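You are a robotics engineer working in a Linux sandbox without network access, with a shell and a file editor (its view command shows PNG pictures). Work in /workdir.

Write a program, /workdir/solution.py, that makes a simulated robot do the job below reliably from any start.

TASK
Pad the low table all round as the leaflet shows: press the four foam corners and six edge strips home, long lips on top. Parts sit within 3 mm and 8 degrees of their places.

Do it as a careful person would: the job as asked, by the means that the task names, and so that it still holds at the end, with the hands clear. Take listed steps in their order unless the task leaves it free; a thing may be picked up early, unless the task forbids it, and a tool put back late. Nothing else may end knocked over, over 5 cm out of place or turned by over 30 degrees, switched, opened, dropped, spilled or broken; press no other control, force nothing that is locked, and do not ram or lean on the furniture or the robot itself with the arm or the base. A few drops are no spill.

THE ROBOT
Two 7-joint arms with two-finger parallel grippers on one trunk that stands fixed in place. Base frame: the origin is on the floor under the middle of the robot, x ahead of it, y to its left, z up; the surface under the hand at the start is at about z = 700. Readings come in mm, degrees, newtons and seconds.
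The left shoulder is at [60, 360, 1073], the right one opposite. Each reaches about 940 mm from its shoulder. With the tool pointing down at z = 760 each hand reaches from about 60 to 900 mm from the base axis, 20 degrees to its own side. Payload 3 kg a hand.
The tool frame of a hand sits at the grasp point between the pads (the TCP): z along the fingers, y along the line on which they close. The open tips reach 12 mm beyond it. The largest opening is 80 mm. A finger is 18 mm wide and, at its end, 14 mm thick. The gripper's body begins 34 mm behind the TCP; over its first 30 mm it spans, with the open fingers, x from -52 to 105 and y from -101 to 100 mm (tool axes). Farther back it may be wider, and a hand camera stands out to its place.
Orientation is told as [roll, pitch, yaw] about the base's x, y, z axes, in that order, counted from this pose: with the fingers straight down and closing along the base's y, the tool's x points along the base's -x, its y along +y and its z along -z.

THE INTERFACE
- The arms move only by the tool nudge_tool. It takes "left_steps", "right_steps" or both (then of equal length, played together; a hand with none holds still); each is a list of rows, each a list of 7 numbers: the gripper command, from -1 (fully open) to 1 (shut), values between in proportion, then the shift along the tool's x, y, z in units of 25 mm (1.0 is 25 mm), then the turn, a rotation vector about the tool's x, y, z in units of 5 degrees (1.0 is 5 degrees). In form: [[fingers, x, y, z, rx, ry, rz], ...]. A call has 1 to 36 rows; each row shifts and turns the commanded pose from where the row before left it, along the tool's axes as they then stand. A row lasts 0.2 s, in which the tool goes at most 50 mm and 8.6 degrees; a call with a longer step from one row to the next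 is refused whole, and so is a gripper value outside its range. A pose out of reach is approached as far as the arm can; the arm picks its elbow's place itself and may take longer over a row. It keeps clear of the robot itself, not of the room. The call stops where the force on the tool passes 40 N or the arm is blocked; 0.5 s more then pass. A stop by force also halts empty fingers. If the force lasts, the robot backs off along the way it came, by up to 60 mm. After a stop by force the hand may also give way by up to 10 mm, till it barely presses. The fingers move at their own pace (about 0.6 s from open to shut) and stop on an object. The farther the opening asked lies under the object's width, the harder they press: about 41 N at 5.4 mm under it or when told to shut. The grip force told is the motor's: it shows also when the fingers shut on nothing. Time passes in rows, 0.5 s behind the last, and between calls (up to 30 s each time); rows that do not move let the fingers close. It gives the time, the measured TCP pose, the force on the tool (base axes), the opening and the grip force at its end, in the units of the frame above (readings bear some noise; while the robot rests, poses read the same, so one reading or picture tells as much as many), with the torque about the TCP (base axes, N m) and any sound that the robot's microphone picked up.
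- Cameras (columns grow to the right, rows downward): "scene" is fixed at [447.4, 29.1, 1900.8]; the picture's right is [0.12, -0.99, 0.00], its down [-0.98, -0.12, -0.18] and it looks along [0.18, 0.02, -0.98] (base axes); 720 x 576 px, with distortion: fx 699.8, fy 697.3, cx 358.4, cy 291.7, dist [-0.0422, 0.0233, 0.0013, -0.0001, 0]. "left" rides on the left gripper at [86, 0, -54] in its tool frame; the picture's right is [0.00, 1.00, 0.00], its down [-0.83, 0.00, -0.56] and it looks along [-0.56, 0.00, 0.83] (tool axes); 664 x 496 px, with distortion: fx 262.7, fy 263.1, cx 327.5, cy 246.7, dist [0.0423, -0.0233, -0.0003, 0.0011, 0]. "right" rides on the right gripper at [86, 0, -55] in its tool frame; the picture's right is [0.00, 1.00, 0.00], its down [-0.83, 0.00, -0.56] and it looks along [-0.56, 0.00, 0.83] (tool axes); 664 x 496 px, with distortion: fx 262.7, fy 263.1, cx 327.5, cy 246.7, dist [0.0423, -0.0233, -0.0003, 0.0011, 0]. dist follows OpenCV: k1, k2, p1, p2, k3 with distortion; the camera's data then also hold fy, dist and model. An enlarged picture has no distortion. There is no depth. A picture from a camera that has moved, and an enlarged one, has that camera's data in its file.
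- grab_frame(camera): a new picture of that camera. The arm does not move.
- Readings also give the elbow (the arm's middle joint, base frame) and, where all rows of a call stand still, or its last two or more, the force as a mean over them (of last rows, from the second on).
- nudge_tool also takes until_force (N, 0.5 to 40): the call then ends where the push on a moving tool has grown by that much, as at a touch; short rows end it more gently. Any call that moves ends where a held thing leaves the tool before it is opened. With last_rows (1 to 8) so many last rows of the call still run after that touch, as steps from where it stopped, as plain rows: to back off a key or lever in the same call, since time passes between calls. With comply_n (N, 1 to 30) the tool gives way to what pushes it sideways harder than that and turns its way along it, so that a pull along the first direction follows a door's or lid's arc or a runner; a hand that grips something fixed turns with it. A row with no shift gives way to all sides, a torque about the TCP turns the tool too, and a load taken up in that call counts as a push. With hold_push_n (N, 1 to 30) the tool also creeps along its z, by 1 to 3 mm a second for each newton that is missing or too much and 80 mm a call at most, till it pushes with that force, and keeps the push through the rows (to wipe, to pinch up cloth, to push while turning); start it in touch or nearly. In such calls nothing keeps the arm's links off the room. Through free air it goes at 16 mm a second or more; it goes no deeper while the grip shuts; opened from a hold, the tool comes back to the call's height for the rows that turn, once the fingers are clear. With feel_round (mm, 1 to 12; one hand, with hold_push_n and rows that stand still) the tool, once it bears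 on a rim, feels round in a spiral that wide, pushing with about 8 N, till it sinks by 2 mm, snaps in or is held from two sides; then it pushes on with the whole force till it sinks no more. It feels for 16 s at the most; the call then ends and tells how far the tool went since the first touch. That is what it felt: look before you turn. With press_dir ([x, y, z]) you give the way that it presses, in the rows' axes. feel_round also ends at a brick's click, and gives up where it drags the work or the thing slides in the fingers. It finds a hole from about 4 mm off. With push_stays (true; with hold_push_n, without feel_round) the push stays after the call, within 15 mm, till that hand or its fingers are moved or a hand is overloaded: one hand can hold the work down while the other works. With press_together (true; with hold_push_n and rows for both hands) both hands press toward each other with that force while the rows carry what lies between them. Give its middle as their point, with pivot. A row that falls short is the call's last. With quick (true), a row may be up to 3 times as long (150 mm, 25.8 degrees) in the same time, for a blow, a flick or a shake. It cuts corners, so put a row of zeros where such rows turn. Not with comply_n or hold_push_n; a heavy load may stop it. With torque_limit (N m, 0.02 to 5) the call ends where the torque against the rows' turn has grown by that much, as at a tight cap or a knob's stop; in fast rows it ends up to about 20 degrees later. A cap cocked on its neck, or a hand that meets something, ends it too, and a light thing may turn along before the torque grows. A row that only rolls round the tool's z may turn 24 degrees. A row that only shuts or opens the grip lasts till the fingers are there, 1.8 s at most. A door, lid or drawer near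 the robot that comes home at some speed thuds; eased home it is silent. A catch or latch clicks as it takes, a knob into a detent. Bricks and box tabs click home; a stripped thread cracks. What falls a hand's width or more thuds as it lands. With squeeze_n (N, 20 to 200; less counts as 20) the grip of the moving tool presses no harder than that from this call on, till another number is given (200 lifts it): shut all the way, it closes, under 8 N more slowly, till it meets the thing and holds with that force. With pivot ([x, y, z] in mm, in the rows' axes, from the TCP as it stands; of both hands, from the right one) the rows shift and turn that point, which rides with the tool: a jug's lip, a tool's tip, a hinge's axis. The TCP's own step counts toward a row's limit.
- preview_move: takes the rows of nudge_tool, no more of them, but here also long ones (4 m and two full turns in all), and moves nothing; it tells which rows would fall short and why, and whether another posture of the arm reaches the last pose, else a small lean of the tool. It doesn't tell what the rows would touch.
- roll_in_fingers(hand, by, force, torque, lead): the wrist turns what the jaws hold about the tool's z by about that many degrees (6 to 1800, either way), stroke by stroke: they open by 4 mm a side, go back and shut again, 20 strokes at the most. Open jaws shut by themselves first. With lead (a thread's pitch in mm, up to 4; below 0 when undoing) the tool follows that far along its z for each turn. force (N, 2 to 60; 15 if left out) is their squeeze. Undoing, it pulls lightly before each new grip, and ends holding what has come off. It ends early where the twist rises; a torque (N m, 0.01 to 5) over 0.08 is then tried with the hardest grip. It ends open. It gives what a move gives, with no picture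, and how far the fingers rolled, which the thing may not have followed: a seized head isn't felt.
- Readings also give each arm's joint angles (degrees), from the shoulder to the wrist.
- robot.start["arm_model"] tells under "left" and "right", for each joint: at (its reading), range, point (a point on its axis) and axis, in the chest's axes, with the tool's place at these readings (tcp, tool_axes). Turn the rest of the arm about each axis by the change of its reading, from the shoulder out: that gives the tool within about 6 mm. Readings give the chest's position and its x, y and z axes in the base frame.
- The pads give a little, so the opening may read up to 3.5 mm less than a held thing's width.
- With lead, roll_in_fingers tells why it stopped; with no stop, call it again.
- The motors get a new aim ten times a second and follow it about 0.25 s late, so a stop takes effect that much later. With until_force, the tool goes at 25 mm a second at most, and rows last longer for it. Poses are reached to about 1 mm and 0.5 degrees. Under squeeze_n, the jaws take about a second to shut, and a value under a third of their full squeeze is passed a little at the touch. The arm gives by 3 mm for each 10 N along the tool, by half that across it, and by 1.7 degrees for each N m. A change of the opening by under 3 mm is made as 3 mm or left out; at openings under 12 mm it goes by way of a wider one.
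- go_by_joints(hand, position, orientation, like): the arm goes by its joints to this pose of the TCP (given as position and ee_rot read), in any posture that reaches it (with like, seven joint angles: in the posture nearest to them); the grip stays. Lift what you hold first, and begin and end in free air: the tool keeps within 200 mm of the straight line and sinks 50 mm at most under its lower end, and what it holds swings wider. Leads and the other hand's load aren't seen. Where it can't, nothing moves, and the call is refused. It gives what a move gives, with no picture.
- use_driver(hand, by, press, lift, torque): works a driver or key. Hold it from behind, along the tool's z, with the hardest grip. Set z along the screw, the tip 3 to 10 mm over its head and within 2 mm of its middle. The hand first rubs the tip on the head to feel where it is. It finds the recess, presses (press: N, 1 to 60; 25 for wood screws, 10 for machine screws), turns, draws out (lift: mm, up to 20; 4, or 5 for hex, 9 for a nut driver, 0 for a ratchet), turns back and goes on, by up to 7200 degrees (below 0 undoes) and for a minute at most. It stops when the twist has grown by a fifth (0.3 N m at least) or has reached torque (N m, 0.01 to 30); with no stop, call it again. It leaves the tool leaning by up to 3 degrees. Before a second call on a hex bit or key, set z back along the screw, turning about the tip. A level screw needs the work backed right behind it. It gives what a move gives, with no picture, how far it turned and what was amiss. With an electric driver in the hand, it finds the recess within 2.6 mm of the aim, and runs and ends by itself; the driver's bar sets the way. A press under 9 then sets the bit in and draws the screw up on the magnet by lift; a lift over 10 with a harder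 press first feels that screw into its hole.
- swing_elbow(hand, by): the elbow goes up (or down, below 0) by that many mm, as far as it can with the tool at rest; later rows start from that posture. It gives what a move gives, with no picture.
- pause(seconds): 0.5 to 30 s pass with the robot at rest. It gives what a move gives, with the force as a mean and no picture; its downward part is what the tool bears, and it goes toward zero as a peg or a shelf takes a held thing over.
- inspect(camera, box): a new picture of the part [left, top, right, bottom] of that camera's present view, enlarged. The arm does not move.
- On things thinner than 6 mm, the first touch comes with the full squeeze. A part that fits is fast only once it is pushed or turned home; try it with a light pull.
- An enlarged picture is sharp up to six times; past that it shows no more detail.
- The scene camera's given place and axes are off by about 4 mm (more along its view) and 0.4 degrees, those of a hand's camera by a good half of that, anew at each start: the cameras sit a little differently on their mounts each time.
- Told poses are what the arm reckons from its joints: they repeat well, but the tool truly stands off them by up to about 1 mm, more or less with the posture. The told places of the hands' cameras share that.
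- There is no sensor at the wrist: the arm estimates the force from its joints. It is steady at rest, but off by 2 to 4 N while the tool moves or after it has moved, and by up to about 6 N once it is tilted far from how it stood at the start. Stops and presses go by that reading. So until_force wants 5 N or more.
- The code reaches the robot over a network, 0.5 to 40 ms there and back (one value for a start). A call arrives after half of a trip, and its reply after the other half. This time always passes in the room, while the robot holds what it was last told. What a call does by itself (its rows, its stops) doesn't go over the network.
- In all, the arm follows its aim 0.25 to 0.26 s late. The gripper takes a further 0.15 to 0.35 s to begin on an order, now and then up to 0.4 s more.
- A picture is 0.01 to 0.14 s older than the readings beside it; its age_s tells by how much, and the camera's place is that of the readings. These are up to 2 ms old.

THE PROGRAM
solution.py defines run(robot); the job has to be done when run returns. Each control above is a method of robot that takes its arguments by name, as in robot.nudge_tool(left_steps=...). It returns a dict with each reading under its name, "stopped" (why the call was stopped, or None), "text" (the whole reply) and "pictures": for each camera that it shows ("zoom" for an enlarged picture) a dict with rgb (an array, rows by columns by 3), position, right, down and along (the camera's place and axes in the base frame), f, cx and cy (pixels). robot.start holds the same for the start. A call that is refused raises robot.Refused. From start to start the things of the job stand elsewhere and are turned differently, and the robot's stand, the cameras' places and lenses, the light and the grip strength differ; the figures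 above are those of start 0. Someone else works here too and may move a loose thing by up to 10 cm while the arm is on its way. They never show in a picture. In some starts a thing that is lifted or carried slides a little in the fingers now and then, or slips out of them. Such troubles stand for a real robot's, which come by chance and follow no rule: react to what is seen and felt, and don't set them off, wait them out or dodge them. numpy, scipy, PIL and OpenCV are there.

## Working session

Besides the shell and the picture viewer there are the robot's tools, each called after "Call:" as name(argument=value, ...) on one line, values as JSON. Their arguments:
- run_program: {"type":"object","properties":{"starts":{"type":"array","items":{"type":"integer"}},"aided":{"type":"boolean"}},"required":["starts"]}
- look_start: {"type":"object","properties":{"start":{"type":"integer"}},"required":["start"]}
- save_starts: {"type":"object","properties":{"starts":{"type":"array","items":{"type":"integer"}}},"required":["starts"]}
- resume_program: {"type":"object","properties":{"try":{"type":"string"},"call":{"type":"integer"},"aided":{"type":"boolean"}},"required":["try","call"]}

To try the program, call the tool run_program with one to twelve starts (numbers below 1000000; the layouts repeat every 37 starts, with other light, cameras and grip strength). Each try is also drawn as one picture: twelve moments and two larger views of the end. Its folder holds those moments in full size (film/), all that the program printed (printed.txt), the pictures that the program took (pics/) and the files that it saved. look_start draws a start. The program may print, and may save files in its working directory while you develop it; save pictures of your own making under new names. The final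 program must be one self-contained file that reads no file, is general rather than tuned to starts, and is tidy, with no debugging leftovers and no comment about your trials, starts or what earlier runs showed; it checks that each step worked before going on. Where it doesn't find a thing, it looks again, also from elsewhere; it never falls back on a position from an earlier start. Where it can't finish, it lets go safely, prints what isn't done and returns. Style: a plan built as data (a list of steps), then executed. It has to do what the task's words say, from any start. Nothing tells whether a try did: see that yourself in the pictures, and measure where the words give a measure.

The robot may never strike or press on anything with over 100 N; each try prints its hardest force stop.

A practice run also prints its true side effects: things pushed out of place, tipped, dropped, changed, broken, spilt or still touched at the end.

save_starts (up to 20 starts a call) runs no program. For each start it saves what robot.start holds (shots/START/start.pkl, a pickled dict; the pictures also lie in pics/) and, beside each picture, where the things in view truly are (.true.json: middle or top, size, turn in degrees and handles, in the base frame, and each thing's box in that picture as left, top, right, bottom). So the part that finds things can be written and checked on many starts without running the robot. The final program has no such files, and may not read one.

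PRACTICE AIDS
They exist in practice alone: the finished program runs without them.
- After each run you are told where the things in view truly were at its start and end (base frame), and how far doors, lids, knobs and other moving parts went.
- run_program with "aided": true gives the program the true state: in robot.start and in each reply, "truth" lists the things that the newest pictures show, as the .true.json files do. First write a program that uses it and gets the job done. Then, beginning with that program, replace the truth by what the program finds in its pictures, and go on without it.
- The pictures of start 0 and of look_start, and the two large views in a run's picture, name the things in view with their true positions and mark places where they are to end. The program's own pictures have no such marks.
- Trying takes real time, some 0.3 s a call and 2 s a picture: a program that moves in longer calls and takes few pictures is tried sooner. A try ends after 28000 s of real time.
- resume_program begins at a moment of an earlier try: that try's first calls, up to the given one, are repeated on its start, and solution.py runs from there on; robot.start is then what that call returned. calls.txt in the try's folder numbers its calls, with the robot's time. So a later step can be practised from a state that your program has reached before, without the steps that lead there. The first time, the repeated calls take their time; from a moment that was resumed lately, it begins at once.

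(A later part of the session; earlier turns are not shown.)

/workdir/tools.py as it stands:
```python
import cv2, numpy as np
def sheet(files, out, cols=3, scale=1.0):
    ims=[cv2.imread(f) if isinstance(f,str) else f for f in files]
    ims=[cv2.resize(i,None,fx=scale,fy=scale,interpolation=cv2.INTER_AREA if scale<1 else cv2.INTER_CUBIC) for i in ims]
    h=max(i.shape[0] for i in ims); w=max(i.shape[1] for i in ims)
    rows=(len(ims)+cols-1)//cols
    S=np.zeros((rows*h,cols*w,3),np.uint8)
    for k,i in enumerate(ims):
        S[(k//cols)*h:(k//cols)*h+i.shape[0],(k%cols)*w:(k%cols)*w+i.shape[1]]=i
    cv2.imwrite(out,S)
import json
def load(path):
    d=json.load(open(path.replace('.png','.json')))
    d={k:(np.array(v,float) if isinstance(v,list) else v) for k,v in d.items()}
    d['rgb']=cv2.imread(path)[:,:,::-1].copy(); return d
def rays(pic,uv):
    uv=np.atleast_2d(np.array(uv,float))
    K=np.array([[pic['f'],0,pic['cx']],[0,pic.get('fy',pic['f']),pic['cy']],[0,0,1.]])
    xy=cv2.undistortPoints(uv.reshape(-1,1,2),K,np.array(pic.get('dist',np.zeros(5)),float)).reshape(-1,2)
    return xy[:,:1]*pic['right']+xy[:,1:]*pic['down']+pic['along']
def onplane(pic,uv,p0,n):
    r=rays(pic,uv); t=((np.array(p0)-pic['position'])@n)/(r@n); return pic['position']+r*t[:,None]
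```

View /workdir/pics/a.png

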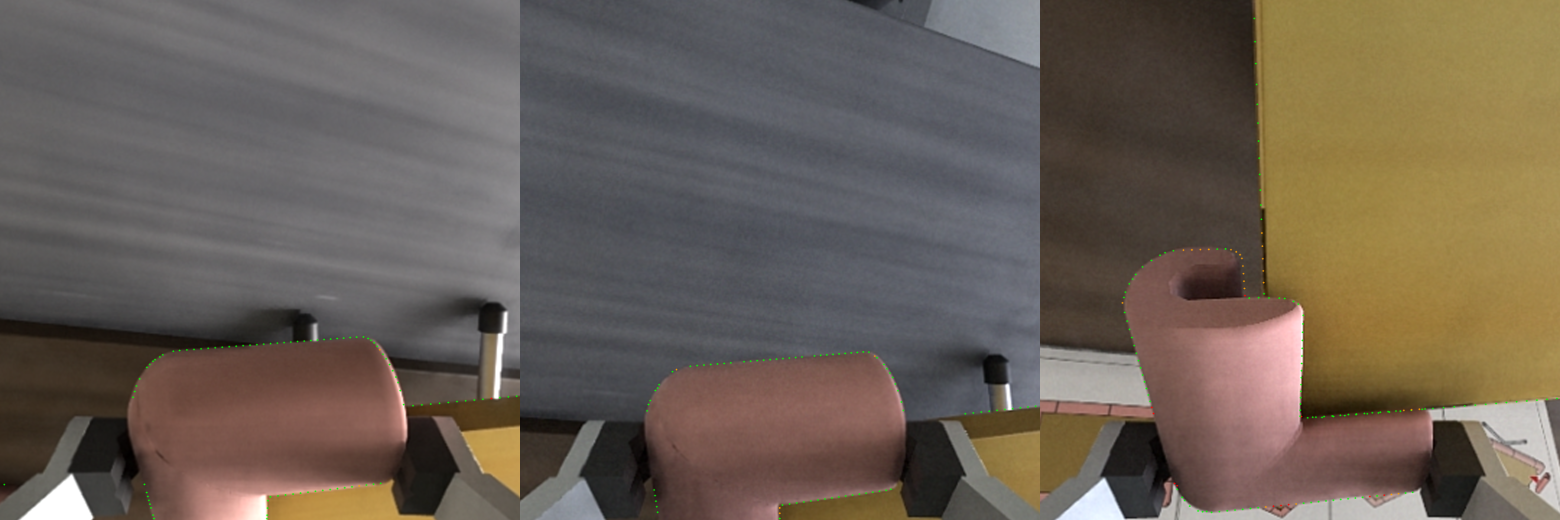

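```bash
cd /workdir; g(){ grep -v 'hold_table\|both' runs/025_start$1/log.txt | sed 's/the commanded pose.*\[\] /[/; s/the force on the tool changed by as much as was asked/touch/' | cut -c1-190; }; g 3 | sed -n '/pad one strip of the second/,$p' | head -32; echo; g 7 | sed -n '/pad the other strip/,$p' | head -8;  g 8 | sed -n '/pad the other strip/,$p' | head -8; python3 -c "
from tools import sheet
import glob
sheet([sorted(glob.glob(f'runs/025_start{s}/film/*.png'))[-1] for s in (3,7,8,14,11,5)],'pics/a.png',3,0.83)"
```

```text
#537 t=779 pad one strip of the second long side
  #537 choose left [904.7 364.6 732.6] grip 10
  #541 fit strip None ok 0.92 80 moved [ 0.6  2.9 -1.   0.1  0.2  0.6] err [ 0.3  3.5 -0.3] dyaw -0.1 tilt 0.8/90 
  #543 fit table None ok 0.94 327 moved [ 7.4 13.1 -1.1  0.1  0.5  5.2] err [ 2.9 -1.   1.1] dyaw 0.6 tilt 2.8/3 
    #545 stopped in row 14 (right hand): touch; [[-1.4, -1.3, 1.0] [1.5, -0.7, 1.1]
  #549 fit strip None ok 0.88 200 moved [ 0.  -1.5  1.9  0.5 -0.6  0.1] err [0.3 1.9 1.6] dyaw 0.0 tilt 0.9/90 
  #559 fit strip left ok 0.93 117 moved [-0.3 -1.5 -0.7  0.5  0.6  0.3] err [-0.8 -0.2  1.7] dyaw 0.1 tilt 3.3/89 open 29.2 4.0N
  #559 fit table None ok 0.69 324 moved [ 0.2  0.2  0.3  0.  -0.1 -0.1] err [ 3.3 -0.8  1.4] dyaw 0.6 tilt 2.9/3 
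  #561 fit strip left ok 0.98 116 moved [-0.3 -0.1  0.4 -0.1  1.3 -0.1] err [-0.9  0.2  2. ] dyaw -0.4 tilt 3.2/89 open 29.2 4.0N
  #561 fit table None ok 0.63 399 moved [ 0.6  0.1 -0.3 -0.1 -0.1 -0.1] err [ 3.9 -0.8  1.1] dyaw 0.5 tilt 3.0/3 
  #567 fit strip left ok 0.98 121 moved [ 0.2 -0.  -0.6  0.  -1.1  0.1] err [-0.1 -0.2  1.2] dyaw 0.4 tilt 3.1/91 open 29.2 4.1N
  #567 fit table None ok 0.59 466 moved [ 1.1  0.2 -0.6 -0.2 -0.1 -0.1] err [ 4.5 -0.8  0.8] dyaw 0.4 tilt 3.1/3 
  #573 fit strip left ok 0.98 125 moved [-0.6  0.   1.1  1.1 -0.2  1. ] err [-1.2  0.3  2.9] dyaw 0.4 tilt 4.1/92 open 35.5 24.2N
  #573 fit table None ok 0.58 539 moved [ 1.2  0.3 -0.6 -0.1 -0.2 -0.2] err [ 4.6 -0.6  0.8] dyaw 0.4 tilt 3.1/3 
    #574 stopped in row 3 (left hand): touch; [[-2.6, -1.4, 2.4] [-5.1, -6.6, 26.3]
  TROUBLE in pad stopped in row 3 (left hand): touch; the commanded pose now lies on the row's line, as far along as th
#574 t=833 recover
#576 t=835 pad one strip of the second long side
  #579 fit table None ok 0.89 306 moved [-1.9 -0.3  0.3  0.1  0.3  0.2] err [ 1.5 -0.8  1.2] dyaw 0.6 tilt 2.8/3 
    #581 stopped in row 14 (right hand): touch; [[-3.8, -1.5, 1.4] [1.0, -0.9, 1.9]
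  #584 fit strip left ok 0.81 104 moved [ 0.2  0.3  0.1  3.9 -1.9  1.4] err [-1.5  0.3  2.6] dyaw 0.0 tilt 7.3/94 open 35.5 23.7N
  #584 fit table None ok 0.74 349 moved [ 0.8  0.4 -0.  -0.  -0.1 -0. ] err [ 2.4 -1.4  1.1] dyaw 0.5 tilt 2.9/3 
  #586 fit strip left ok 0.79 95 moved [ 0.3  0.1 -0.1  0.2  1.1  0.1] err [-0.6  0.5  3. ] dyaw 0.4 tilt 3.2/92 open 35.5 24.0N
  #586 fit table None ok 0.64 390 moved [ 1.2  0.1 -0.4 -0.1 -0.1 -0.1] err [ 3.7 -1.5  0.8] dyaw 0.5 tilt 3.0/3 
  #588 fit strip left ok 0.98 119 moved [ 0.1  0.  -0.1 -0.1  1.  -0.1] err [-1.1 -0.   3.1] dyaw -0.5 tilt 3.1/93 open 35.5 23.8N
  #588 fit table None ok 0.59 446 moved [ 1.2  0.1 -0.1 -0.  -0.1 -0.1] err [ 3.7 -1.3  1.1] dyaw 0.4 tilt 3.0/3 
  #594 fit strip left ok 0.98 120 moved [ 0.3  0.2  0.2  2.1 -0.3  1. ] err [-1.3  0.1  2.6] dyaw 0.1 tilt 5.3/95 open 35.5 24.5N
  #594 fit table None ok 0.56 486 moved [ 1.2  0.1 -0.1 -0.  -0.2 -0.1] err [ 3.8 -1.3  1. ] dyaw 0.4 tilt 3.1/3 
    #595 stopped in row 3 (left hand): touch; [[-3.9, 2.0, 2.4] [-4.4, -6.0, 26.2]
  TROUBLE in pad stopped in row 3 (left hand): touch; the commanded pose now lies on the row's line, as far along as th
#595 t=856 recover
    #596 stopped in row 2 (right hand): the force on the tool passed its limit at 58 N (the readings are from after the [] [-3.6, 1.1, 1.7] [1.3, 0.0, 0.7]

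#189 t=265 pad the other strip of the first long side
  #189 choose right [ 783.5 -355.9  733.4] grip 8
  #191 fit strip None ok 0.94 136 moved [-0.8  2.   1.  -0.7 -0.2  0.2] err [-0.2  1.   2.4] dyaw -0.3 tilt 2.6/90 
    #192 stopped in row 2 (left hand): the force on the tool passed its limit at 40 N (the readings are from after the  [] [-0.3, -0.8, 0.4] [0.6, 1.5, -0.7]
  TROUBLE in pad the left hand has no free way
#194 t=277 recover
#200 t=284 pad the other strip of the first long side
  #200 choose right [ 782.7 -354.   734.3] grip 8
#236 t=344 pad the other strip of the first long side
  #236 choose right [ 855.3 -357.2  732.6] grip 2
  #240 fit strip None ok 0.94 107 moved [-1.2  2.7  1.7 -0.4 -0.2  0.1] err [-0.9  0.6  2.3] dyaw -0.2 tilt 0.8/90 
  TROUBLE in pad the left hand has no free way
#241 t=357 recover
#247 t=363 pad the other strip of the first long side
  #247 choose right [ 854.1 -354.4  734.3] grip 2
  #249 fit strip None ok 0.95 104 moved [-0.4 -0.4  0.7 -0.3 -0.2 -0. ] err [-1.2  0.2  2.9] dyaw -0.2 tilt 1.1/90 
```

View /workdir/pics/a.png

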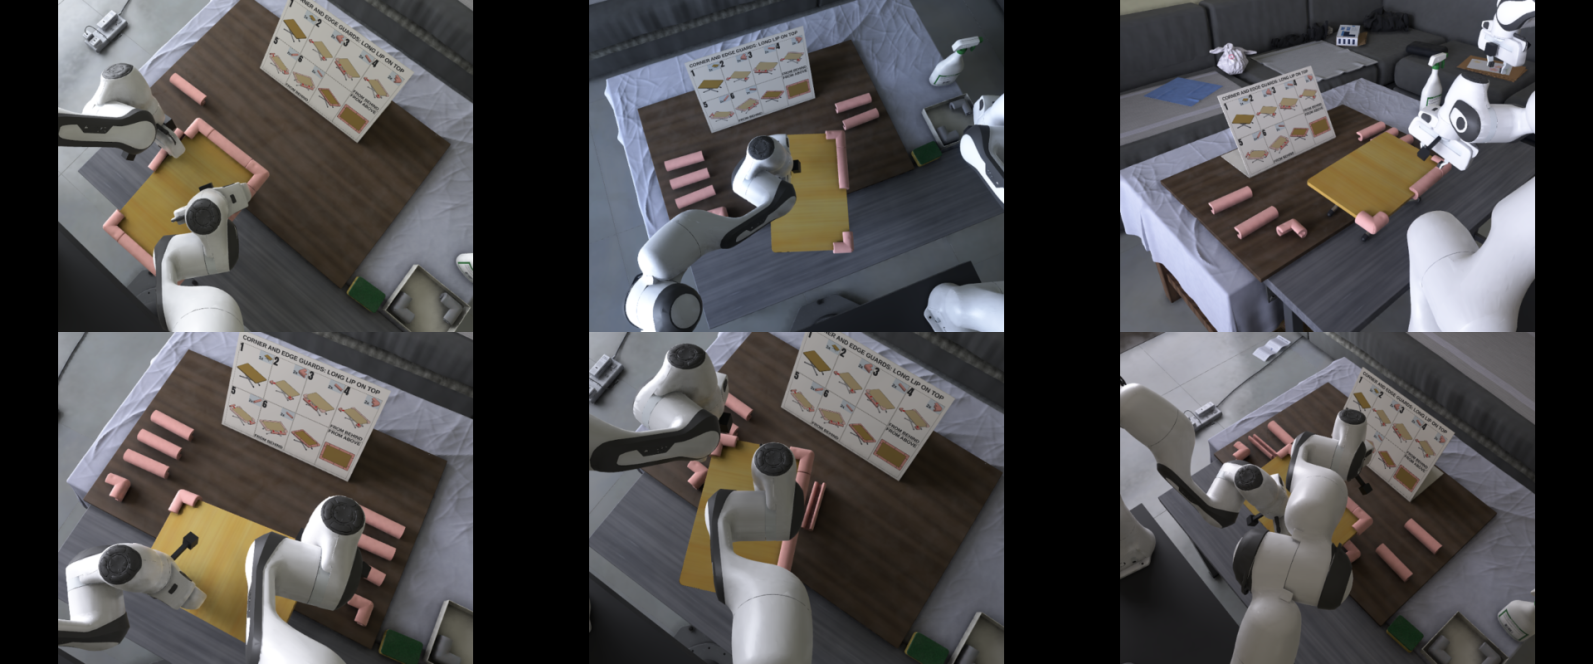

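```bash
cd /workdir; ls; wc -l src/*; cat mk.sh last.sh; cat hook.py
```

```text
base.py
body.py
dev.py
hook.py
last.sh
lib.py
mk.sh
off.py
pics
res.py
restore.py
runs
shots
show.sh
solution.py
src
start0
t1.py
t10.py
t11.py
t12.py
t13.py
t14.py
t15.py
t16.py
t17.py
t18.py
t19.py
t2.py
t20.py
t21.py
t22.py
t3.py
t4.py
t5.py
t6.py
t7.py
t8.py
t9.py
tools.py
x1.py
x2.py
   78 src/a_geometry.py
  137 src/b_arms.py
  108 src/c_body.py
  109 src/d_things.py
  233 src/e_sight.py
   41 src/ee_search.py
   91 src/f_routes.py
   69 src/g_grips.py
  148 src/h_choices.py
   79 src/i_room.py
  356 src/j_job.py
 1449 total
#!/bin/bash
# usage: mk.sh [extra files]  -> lib.py from src, solution.py = lib + extras
cd /workdir; cat src/*.py > lib.py; cat lib.py "$@" > solution.py; python3 -c "import ast;ast.parse(open('solution.py').read())"
#!/bin/bash
# prints the logs of the last run_program call
N=$(ls -d /workdir/runs/* | tail -1 | sed 's/.*\///;s/_.*//')
for d in /workdir/runs/${N}_*; do echo "== $(basename $d)"; cut -c1-${W:-260} $d/log.txt | tail -${1:-60}; done


# ---- dev hooks
import pickle, traceback
np.set_printoptions(precision=1, suppress=True, linewidth=220)
LOG = open('log.txt', 'w'); REC = []; JOB = []
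def log(*a): print(*[np.round(x, 2) if isinstance(x, (float, np.floating)) else x for x in a], file=LOG, flush=True)
def six(p):
    t = untwist(p); return np.r_[t[:3], np.degrees(t[3:])]
def nameof(c): return None if c is None else getattr(c, 'name', 'table')
def truth_of(b, thing):
    c = [t for t in b.reading.get('truth', []) if thing.kind in t['name'] and 'size' in t and ('foam' in t['name'] or thing.kind == 'table')]
    if not c: return ''
    p = apply(thing.place, (0, 0, -67.2) if thing.kind == 'table' else (0, 0, 0))
    t = min(c, key=lambda t: np.linalg.norm(t['centre'] - p))
    yaw = heading(thing.place[:, 1 if thing.kind != 'table' else 0])
    return f"err {(p - t['centre']) @ thing.place[:3, :3]} dyaw {(yaw - t['yaw'] + 90) % 180 - 90:.1f} tilt {np.degrees(np.arccos(thing.place[2, 2])):.1f}/{t['tilt']}"
_call = Body.call
def call(self, control, **k):
    self.n = getattr(self, 'n', 0) + 1
    r = _call(self, control, **k)
    heard = [l for l in r['text'].splitlines() if l.startswith('heard')]
    if r['stopped'] or heard: log(f'    #{self.n}', (r['stopped'] or '')[:110], heard, r['left_ft_force'], r['right_ft_force'])
    return r
Body.call = call
_look = Room.look
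def look(self, hand):
    v = _look(self, hand); v.n = self.body.n
    REC.append(dict(n=v.n, hand=hand.name, reading={k: x for k, x in self.body.reading.items() if k not in ('pictures', 'text')},
                    things=[(t.kind, t.pose, nameof(t.carrier), t.width) for t in self.things],
                    cams={h.name: (c.pose, c.cast) for h, c in self.cameras.items()}, asked={h.name: h.asked for h in self.body.hands}, home=JOB[0].home if JOB else None))
    return v
Room.look = look
_fit = fit; LAST = [None]
def fit(*a, **k):
    LAST[0] = _fit(*a, **k); return LAST[0]
_refit = Room.refit
def refit(self, thing, views, *a, **k):
    p = thing.pose; ok = _refit(self, thing, views, *a, **k)
    log(f'  #{self.body.n} fit', thing.kind, nameof(thing.carrier), 'ok' if ok else 'FAIL', f'{LAST[0][0]:.2f} {LAST[0][1]}', 'moved', six(inverse(p) @ thing.pose), truth_of(self.body, thing),
        f'open {thing.carrier.opening:.1f} {thing.carrier.read("gripper_force"):.1f}N' if isinstance(thing.carrier, Hand) else '')
    return ok
Room.refit = refit
def trace(name, after=None):
    f = getattr(Job, name)
    def g(self, *a, **k):
        if not JOB: JOB.append(self)
        if not after: log(f'#{getattr(self.body, "n", 0)} t={self.body.reading["time"]:.0f}', name, *[getattr(x, 'name', '') for x in a])
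        try: r = f(self, *a, **k)
        except Trouble as e: log('  TROUBLE in', name, str(e)[:150]); raise
        if after: log(f'  #{self.body.n}', name, *after(self, r, *a))
        return r
    setattr(Job, name, g)
for n in ('survey', 'search', 'bring_within_reach', 'put_table_back', 'pad', 'recover', 'withdraw'): trace(n)
trace('survey', lambda j, r: [six(c.pose) for c in j.room.cameras.values()] + [len(j.loose), j.table.pose[:3, 3], truth_of(j.body, j.table)])
trace('choose', lambda j, r, s: [r[0].name, r[1].pose[:3, 3], 'grip', GRIPS[s.kind].index(r[2])])
trace('hold_table', lambda j, r, w, *a: [j.holder.force, apply(inverse(j.table.pose), j.holder.pose[:3, 3])])
trace('both', lambda j, r, *a: [h.force for h in j.hands] + [truth_of(j.body, j.table)])
trace('push_home', lambda j, r, h, goal, way, free: [r, 'past', (h.pose - goal)[:3, 3] @ way, 'F', h.force @ way, h.force, 'hold', j.holder.force, 'curve', *CURVE])
trace('rest_on_top', lambda j, r, h, goal: ['dz', (h.pose - goal)[:3, 3] @ j.table.pose[:3, 2], h.force - r])
CURVE = []; _push = Job.push_home
def push_home(self, hand, goal, way, free):
    CURVE.clear(); go = hand.go
    def g(*a, **k):
        r = go(*a, **k); CURVE.append(f'{(hand.pose - goal)[:3, 3] @ way:.0f}:{(free - hand.force) @ way:.0f}' + (f'/{hand.read("ft_torque")[2]:.1f}' if (free - hand.force) @ way > 9 else '')); return r
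    hand.go = g
    try: return _push(self, hand, goal, way, free)
    finally: del hand.go
Job.push_home = push_home
_run = run
def run(robot):
    try: _run(robot)
    except Exception: log(traceback.format_exc()); raise
    finally: pickle.dump(REC, open('rec.pkl', 'wb'))
```

```bash
cd /workdir; cat src/a_geometry* src/b_arms* src/c_body*
```

```text
"""Pads a low table with four foam corners and six foam edge strips.

Lengths are in mm, angles in degrees, forces in N; poses are 4 x 4 matrices.
A guard's frame has its origin in the middle of its bounding box, x towards
the mouth of its slot and z towards its long lip.  The table's frame lies in
the middle of its top, x along the long sides and z up.
"""
import itertools
from dataclasses import dataclass, field

import cv2
import numpy as np
from scipy.optimize import least_squares, linear_sum_assignment
from scipy.spatial import ConvexHull
from scipy.spatial.distance import cdist
from scipy.spatial.transform import Rotation

UP = np.array([0.0, 0.0, 1.0])


# ---------------------------------------------------------------- poses

def shift(x=0.0, y=0.0, z=0.0):
    pose = np.eye(4)
    pose[:3, 3] = x, y, z
    return pose


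def turn(axis, degrees):
    if isinstance(axis, str):
        axis = np.eye(3)["xyz".index(axis)]
    pose = np.eye(4)
    pose[:3, :3] = Rotation.from_rotvec(np.radians(degrees) * unit(axis)).as_matrix()
    return pose


def twist(step):
    """The pose of a shift (mm) followed by a rotation vector (radians)."""
    pose = shift(*step[:3])
    pose[:3, :3] = Rotation.from_rotvec(step[3:6]).as_matrix()
    return pose


def untwist(pose):
    return np.r_[pose[:3, 3], Rotation.from_matrix(pose[:3, :3]).as_rotvec()]


def inverse(pose):
    back = np.eye(4)
    back[:3, :3] = pose[:3, :3].T
    back[:3, 3] = -pose[:3, :3].T @ pose[:3, 3]
    return back


def apply(pose, points):
    return np.asarray(points, float) @ pose[:3, :3].T + pose[:3, 3]


def unit(vector):
    vector = np.asarray(vector, float)
    return vector / np.maximum(np.linalg.norm(vector, axis=-1, keepdims=True), 1e-9)


def gap(a, b):
    """How far two poses lie apart, in mm and in degrees."""
    step = untwist(inverse(a) @ b)
    return np.linalg.norm(step[:3]), np.degrees(np.linalg.norm(step[3:]))


def heading(vector):
    return np.degrees(np.arctan2(vector[1], vector[0]))


def wrap(degrees):
    return (degrees + 180.0) % 360.0 - 180.0


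FINGERS_DOWN = turn("y", 180)


# ---------------------------------------------------------------- the arms and what they may hit

FINGERTIP = 12.0


def box_points(low, high, spacing):
    """Points spread over the faces of a box."""
    axes = [np.linspace(a, b, int(np.ceil((b - a) / spacing)) + 1) for a, b in zip(low, high)]
    grid = np.array(list(itertools.product(*axes)))
    return grid[(np.isclose(grid, low) | np.isclose(grid, high)).any(axis=1)]


def beads(start, end, radius):
    """Spheres (x, y, z, radius) along a line."""
    count = int(np.ceil(np.linalg.norm(np.subtract(end, start)) / (0.7 * radius))) + 1
    return np.c_[np.linspace(start, end, count), np.full(count, radius)]


def hand_shell():
    """Points on the gripper's body and on its camera, in the tool frame."""
    return np.vstack([box_points((-14, -102, -60), (14, 102, -34), 15),
                      box_points((-31, -102, -100), (31, 102, -60), 21),
                      box_points((-52, -16, -100), (-31, 16, -50), 17),
                      box_points((68, -16, -76), (105, 16, -34), 15),
                      box_points((31, -10, -115), (70, 10, -65), 20)])


def finger_shell(opening):
    """Points on both fingers, in the tool frame."""
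    half = opening / 2
    finger = np.vstack([box_points((-9, half, -6), (9, half + 14, FINGERTIP), 9),
                        box_points((-10, half + 8, -34), (10, half + 26, -20), 10)])
    return np.vstack([finger, finger * (1, -1, 1)])


HAND_SHELL = hand_shell()
HAND_BEADS = np.vstack([beads((0, -76, -67), (0, 76, -67), 40), beads((-30, 0, -75), (-30, 0, -76), 30),
                        beads((86, 0, -54), (45, 0, -100), 27), beads((0, -18, -12), (0, 18, -12), 28),
                        beads((0, 0, -125), (0, 0, -255), 52)])


class Arm:
    """Kinematics and a bead model of one arm; the methods take many postures at once."""

    def __init__(self, start, name):
        model = start["arm_model"][name]
        chest = shift(*start["chest position"])
        chest[:3, :3] = np.array(start["chest axes"]).T
        self.side = 1 if name == "left" else -1
        self.zero = np.radians(model["at"])
        self.low, self.high = np.radians(model["range"]).T
        self.points = apply(chest, model["point"])
        self.axes = unit(np.array(model["axis"]) @ chest[:3, :3].T)
        self.tool = shift(*model["tcp"])
        self.tool[:3, :3] = Rotation.from_matrix(np.array(model["tool_axes"]).T).as_matrix()
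        self.tool = chest @ self.tool
        self.links, self.beads = self.make_beads()

    def make_beads(self):
        shoulder, _, upper, elbow, wrist, _, _ = self.points
        forearm = unit(self.axes[4] * np.sign(self.axes[4] @ (wrist - elbow)))
        inward = -self.side * self.axes[5]
        flange = apply(self.tool, (0, 0, -207))
        grip = turn("z", 45 * self.side)
        handle = beads(apply(grip, (40, 0, -125)), apply(grip, (75, 0, -125)), 30)
        hand = np.vstack([HAND_BEADS, handle])
        groups = [(2, beads(shoulder, upper, 68)),
                  (3, beads(elbow - 50 * self.axes[3], elbow + 50 * self.axes[3], 66)),
                  (4, beads(wrist - 340 * forearm, wrist - 210 * forearm, 62)),
                  (4, beads(wrist - 190 * forearm + 45 * inward, wrist - 60 * forearm + 88 * inward, 40)),
                  (4, beads(wrist + 75 * inward, wrist + 10 * inward, 56)),
                  (5, beads(wrist, flange, 56)),
                  (6, np.c_[apply(self.tool, hand[:, :3]), hand[:, 3]])]
        return np.concatenate([[link] * len(group) for link, group in groups]), np.vstack([g for _, g in groups])

    def frames(self, joints):
        """How each link has moved from the model's posture."""
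        turned = np.atleast_2d(joints) - self.zero
        steps = np.zeros(turned.shape + (4, 4))
        rotations = Rotation.from_rotvec((turned[..., None] * self.axes).reshape(-1, 3)).as_matrix()
        steps[..., :3, :3] = rotations.reshape(turned.shape + (3, 3))
        steps[..., :3, 3] = self.points - np.einsum("njab,jb->nja", steps[..., :3, :3], self.points)
        steps[..., 3, 3] = 1
        for joint in range(1, 7):
            steps[:, joint] = steps[:, joint - 1] @ steps[:, joint]
        return steps

    def spheres(self, joints):
        frames = self.frames(joints)[:, self.links]
        return np.einsum("nbij,bj->nbi", frames[..., :3, :3], self.beads[:, :3]) + frames[..., :3, 3]

    def solve(self, poses, joints, rounds=25):
        """Postures near the given ones for these tool poses, and whether they get there."""
        poses = np.asarray(poses).reshape(-1, 4, 4)
        joints = np.array(np.broadcast_to(joints, (len(poses), 7)))
        for _ in range(rounds):
            frames = self.frames(joints)
            tools = frames[:, 6] @ self.tool
            spin = Rotation.from_matrix(poses[:, :3, :3] @ tools[:, :3, :3].transpose(0, 2, 1)).as_rotvec()
            error = np.c_[(poses[:, :3, 3] - tools[:, :3, 3]) / 300, spin]
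            axes = np.einsum("njab,jb->nja", frames[..., :3, :3], self.axes)
            points = np.einsum("njab,jb->nja", frames[..., :3, :3], self.points) + frames[..., :3, 3]
            columns = np.concatenate([np.cross(axes, tools[:, None, :3, 3] - points) / 300, axes], axis=2)
            jacobian = columns.transpose(0, 2, 1)
            back = columns @ np.linalg.inv(jacobian @ columns + 1e-3 * np.eye(6))
            pull = 0.2 * self.comfort(joints)
            step = pull + np.einsum("nij,nj->ni", back, error - np.einsum("nij,nj->ni", jacobian, pull))
            step /= np.maximum(1, np.abs(step).max(axis=1, keepdims=True) / 0.4)
            joints = np.clip(joints + step, self.low, self.high)
        return joints, np.linalg.norm(error, axis=1) < 0.008

    def reach(self, poses):
        """Postures for these tool poses, and how awkward each is: 0 at ease, 1 at a limit, inf out of reach."""
        poses = np.asarray(poses).reshape(-1, 4, 4)
        joints = np.tile(np.radians([0, 30, 0, 105, 0, 45, -45.0]), (len(poses), 1))
        way = poses[:, :3, 3] - self.points[0]
        joints[:, 0] = np.arctan2(way[:, 1], way[:, 0]) * self.axes[0, 2]
        frames = self.frames(joints)[:, 6]
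        spin = poses[:, :3, :3] @ (frames @ self.tool)[:, :3, :3].transpose(0, 2, 1)
        joints[:, 6] += np.einsum("ni,ni->n", Rotation.from_matrix(spin).as_rotvec(), frames[:, :3, :3] @ self.axes[6])
        joints, there = self.solve(poses, np.clip(joints, self.low, self.high))
        stretch = (80 - np.degrees(joints[:, 3])) / 42
        strain = np.maximum.reduce([stretch, (35 - self.slack(joints)) / 27, np.zeros(len(poses))]) ** 2
        return joints, np.where(there & (strain <= 1), strain, np.inf)

    def comfort(self, joints):
        """The way in which the arm would like its joints to go: elbow up, away from the stops."""
        margin = np.radians(15)
        pull = np.maximum(self.low + margin - joints, 0) - np.maximum(joints - self.high + margin, 0)
        pull[:, 2] -= joints[:, 2]
        return 2 * pull

    def slack(self, joints):
        """The least room that any joint has left, in degrees."""
        return np.degrees(np.minimum(joints - self.low, self.high - joints).min(axis=-1))


# ---------------------------------------------------------------- moving

class Trouble(Exception):
    """A step has not gone as planned."""


def between(a, b, share):
    """The pose that lies this share of the straight way from a to b."""
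    return a @ twist(share * untwist(inverse(a) @ b))


def divide(poses, step, degrees):
    """The way through the poses, after the first one, cut into short pieces."""
    way = []
    for a, b in zip(poses, poses[1:]):
        length, angle = gap(a, b)
        count = int(max(1, np.ceil(length / step), np.ceil(angle / degrees)))
        way += [between(a, b, (k + 1) / count) for k in range(count)]
    return way


def raised(pose, by):
    return shift(z=by) @ pose


class Body:
    """The robot's controls and its newest readings."""

    def __init__(self, robot):
        self.robot = robot
        self.reading = robot.start
        self.sounds = []
        self.hands = [Hand(self, "left"), Hand(self, "right")]

    def call(self, control, **arguments):
        try:
            self.reading = {**self.reading, **getattr(self.robot, control)(**arguments)}
        except self.robot.Refused as refusal:
            raise Trouble(f"{control} was refused: {refusal}") from refusal
        self.sounds += [line for line in self.reading["text"].splitlines() if line.startswith("heard")]
        return self.reading

    def play(self, ways, **options):
        """Takes the hands along equally long ways; tells whether they got to the end."""
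        rows = {f"{hand.name}_steps": hand.rows(way) for hand, way in ways.items()}
        for first in range(0, max(map(len, rows.values())), 36):
            piece = {name: steps[first:first + 36] for name, steps in rows.items()}
            if self.call("nudge_tool", **piece, **options)["stopped"]:
                return False
        return True

    def wait(self, seconds):
        self.call("pause", seconds=seconds)

    def other(self, hand):
        return self.hands[hand is self.hands[0]]


class Hand:
    def __init__(self, body, name):
        self.body, self.name = body, name
        self.arm = Arm(body.reading, name)
        self.asked = float(np.clip(self.opening, 0, 80))

    def read(self, what):
        return np.array(self.body.reading[f"{self.name}_{what}"], float)

    @property
    def pose(self):
        pose = shift(*self.read("position"))
        pose[:3, :3] = Rotation.from_euler("xyz", self.read("ee_rot"), degrees=True).as_matrix()
        return pose @ FINGERS_DOWN

    @property
    def joints(self):
        return np.radians(self.read("joint angles"))

    @property
    def force(self):
        return self.read("ft_force")

    @property
    def opening(self):
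        return float(self.read("opening"))

    def rows(self, way):
        steps = [untwist(inverse(a) @ b) for a, b in zip([self.pose] + way, way)]
        return [[1 - self.asked / 40, *map(float, s[:3] / 25), *map(float, np.degrees(s[3:]) / 5)] for s in steps]

    def go(self, *poses, step=30, degrees=8, **options):
        return self.body.play({self: divide([self.pose, *poses], step, degrees)}, **options)

    def settle(self, pose, within=0.4, **options):
        """Takes out the last millimetre that the arm's joints leave."""
        for _ in range(4):
            length, angle = gap(self.pose, pose)
            if length < within and angle < 0.4:
                break
            self.go(between(self.pose, pose, 0.8), **options)

    def stay(self, rows=1, **options):
        return self.body.play({self: [self.pose] * rows}, **options)

    def open_to(self, width, **options):
        self.asked = float(np.clip(width, 0, 80))
        self.stay(**options)
```

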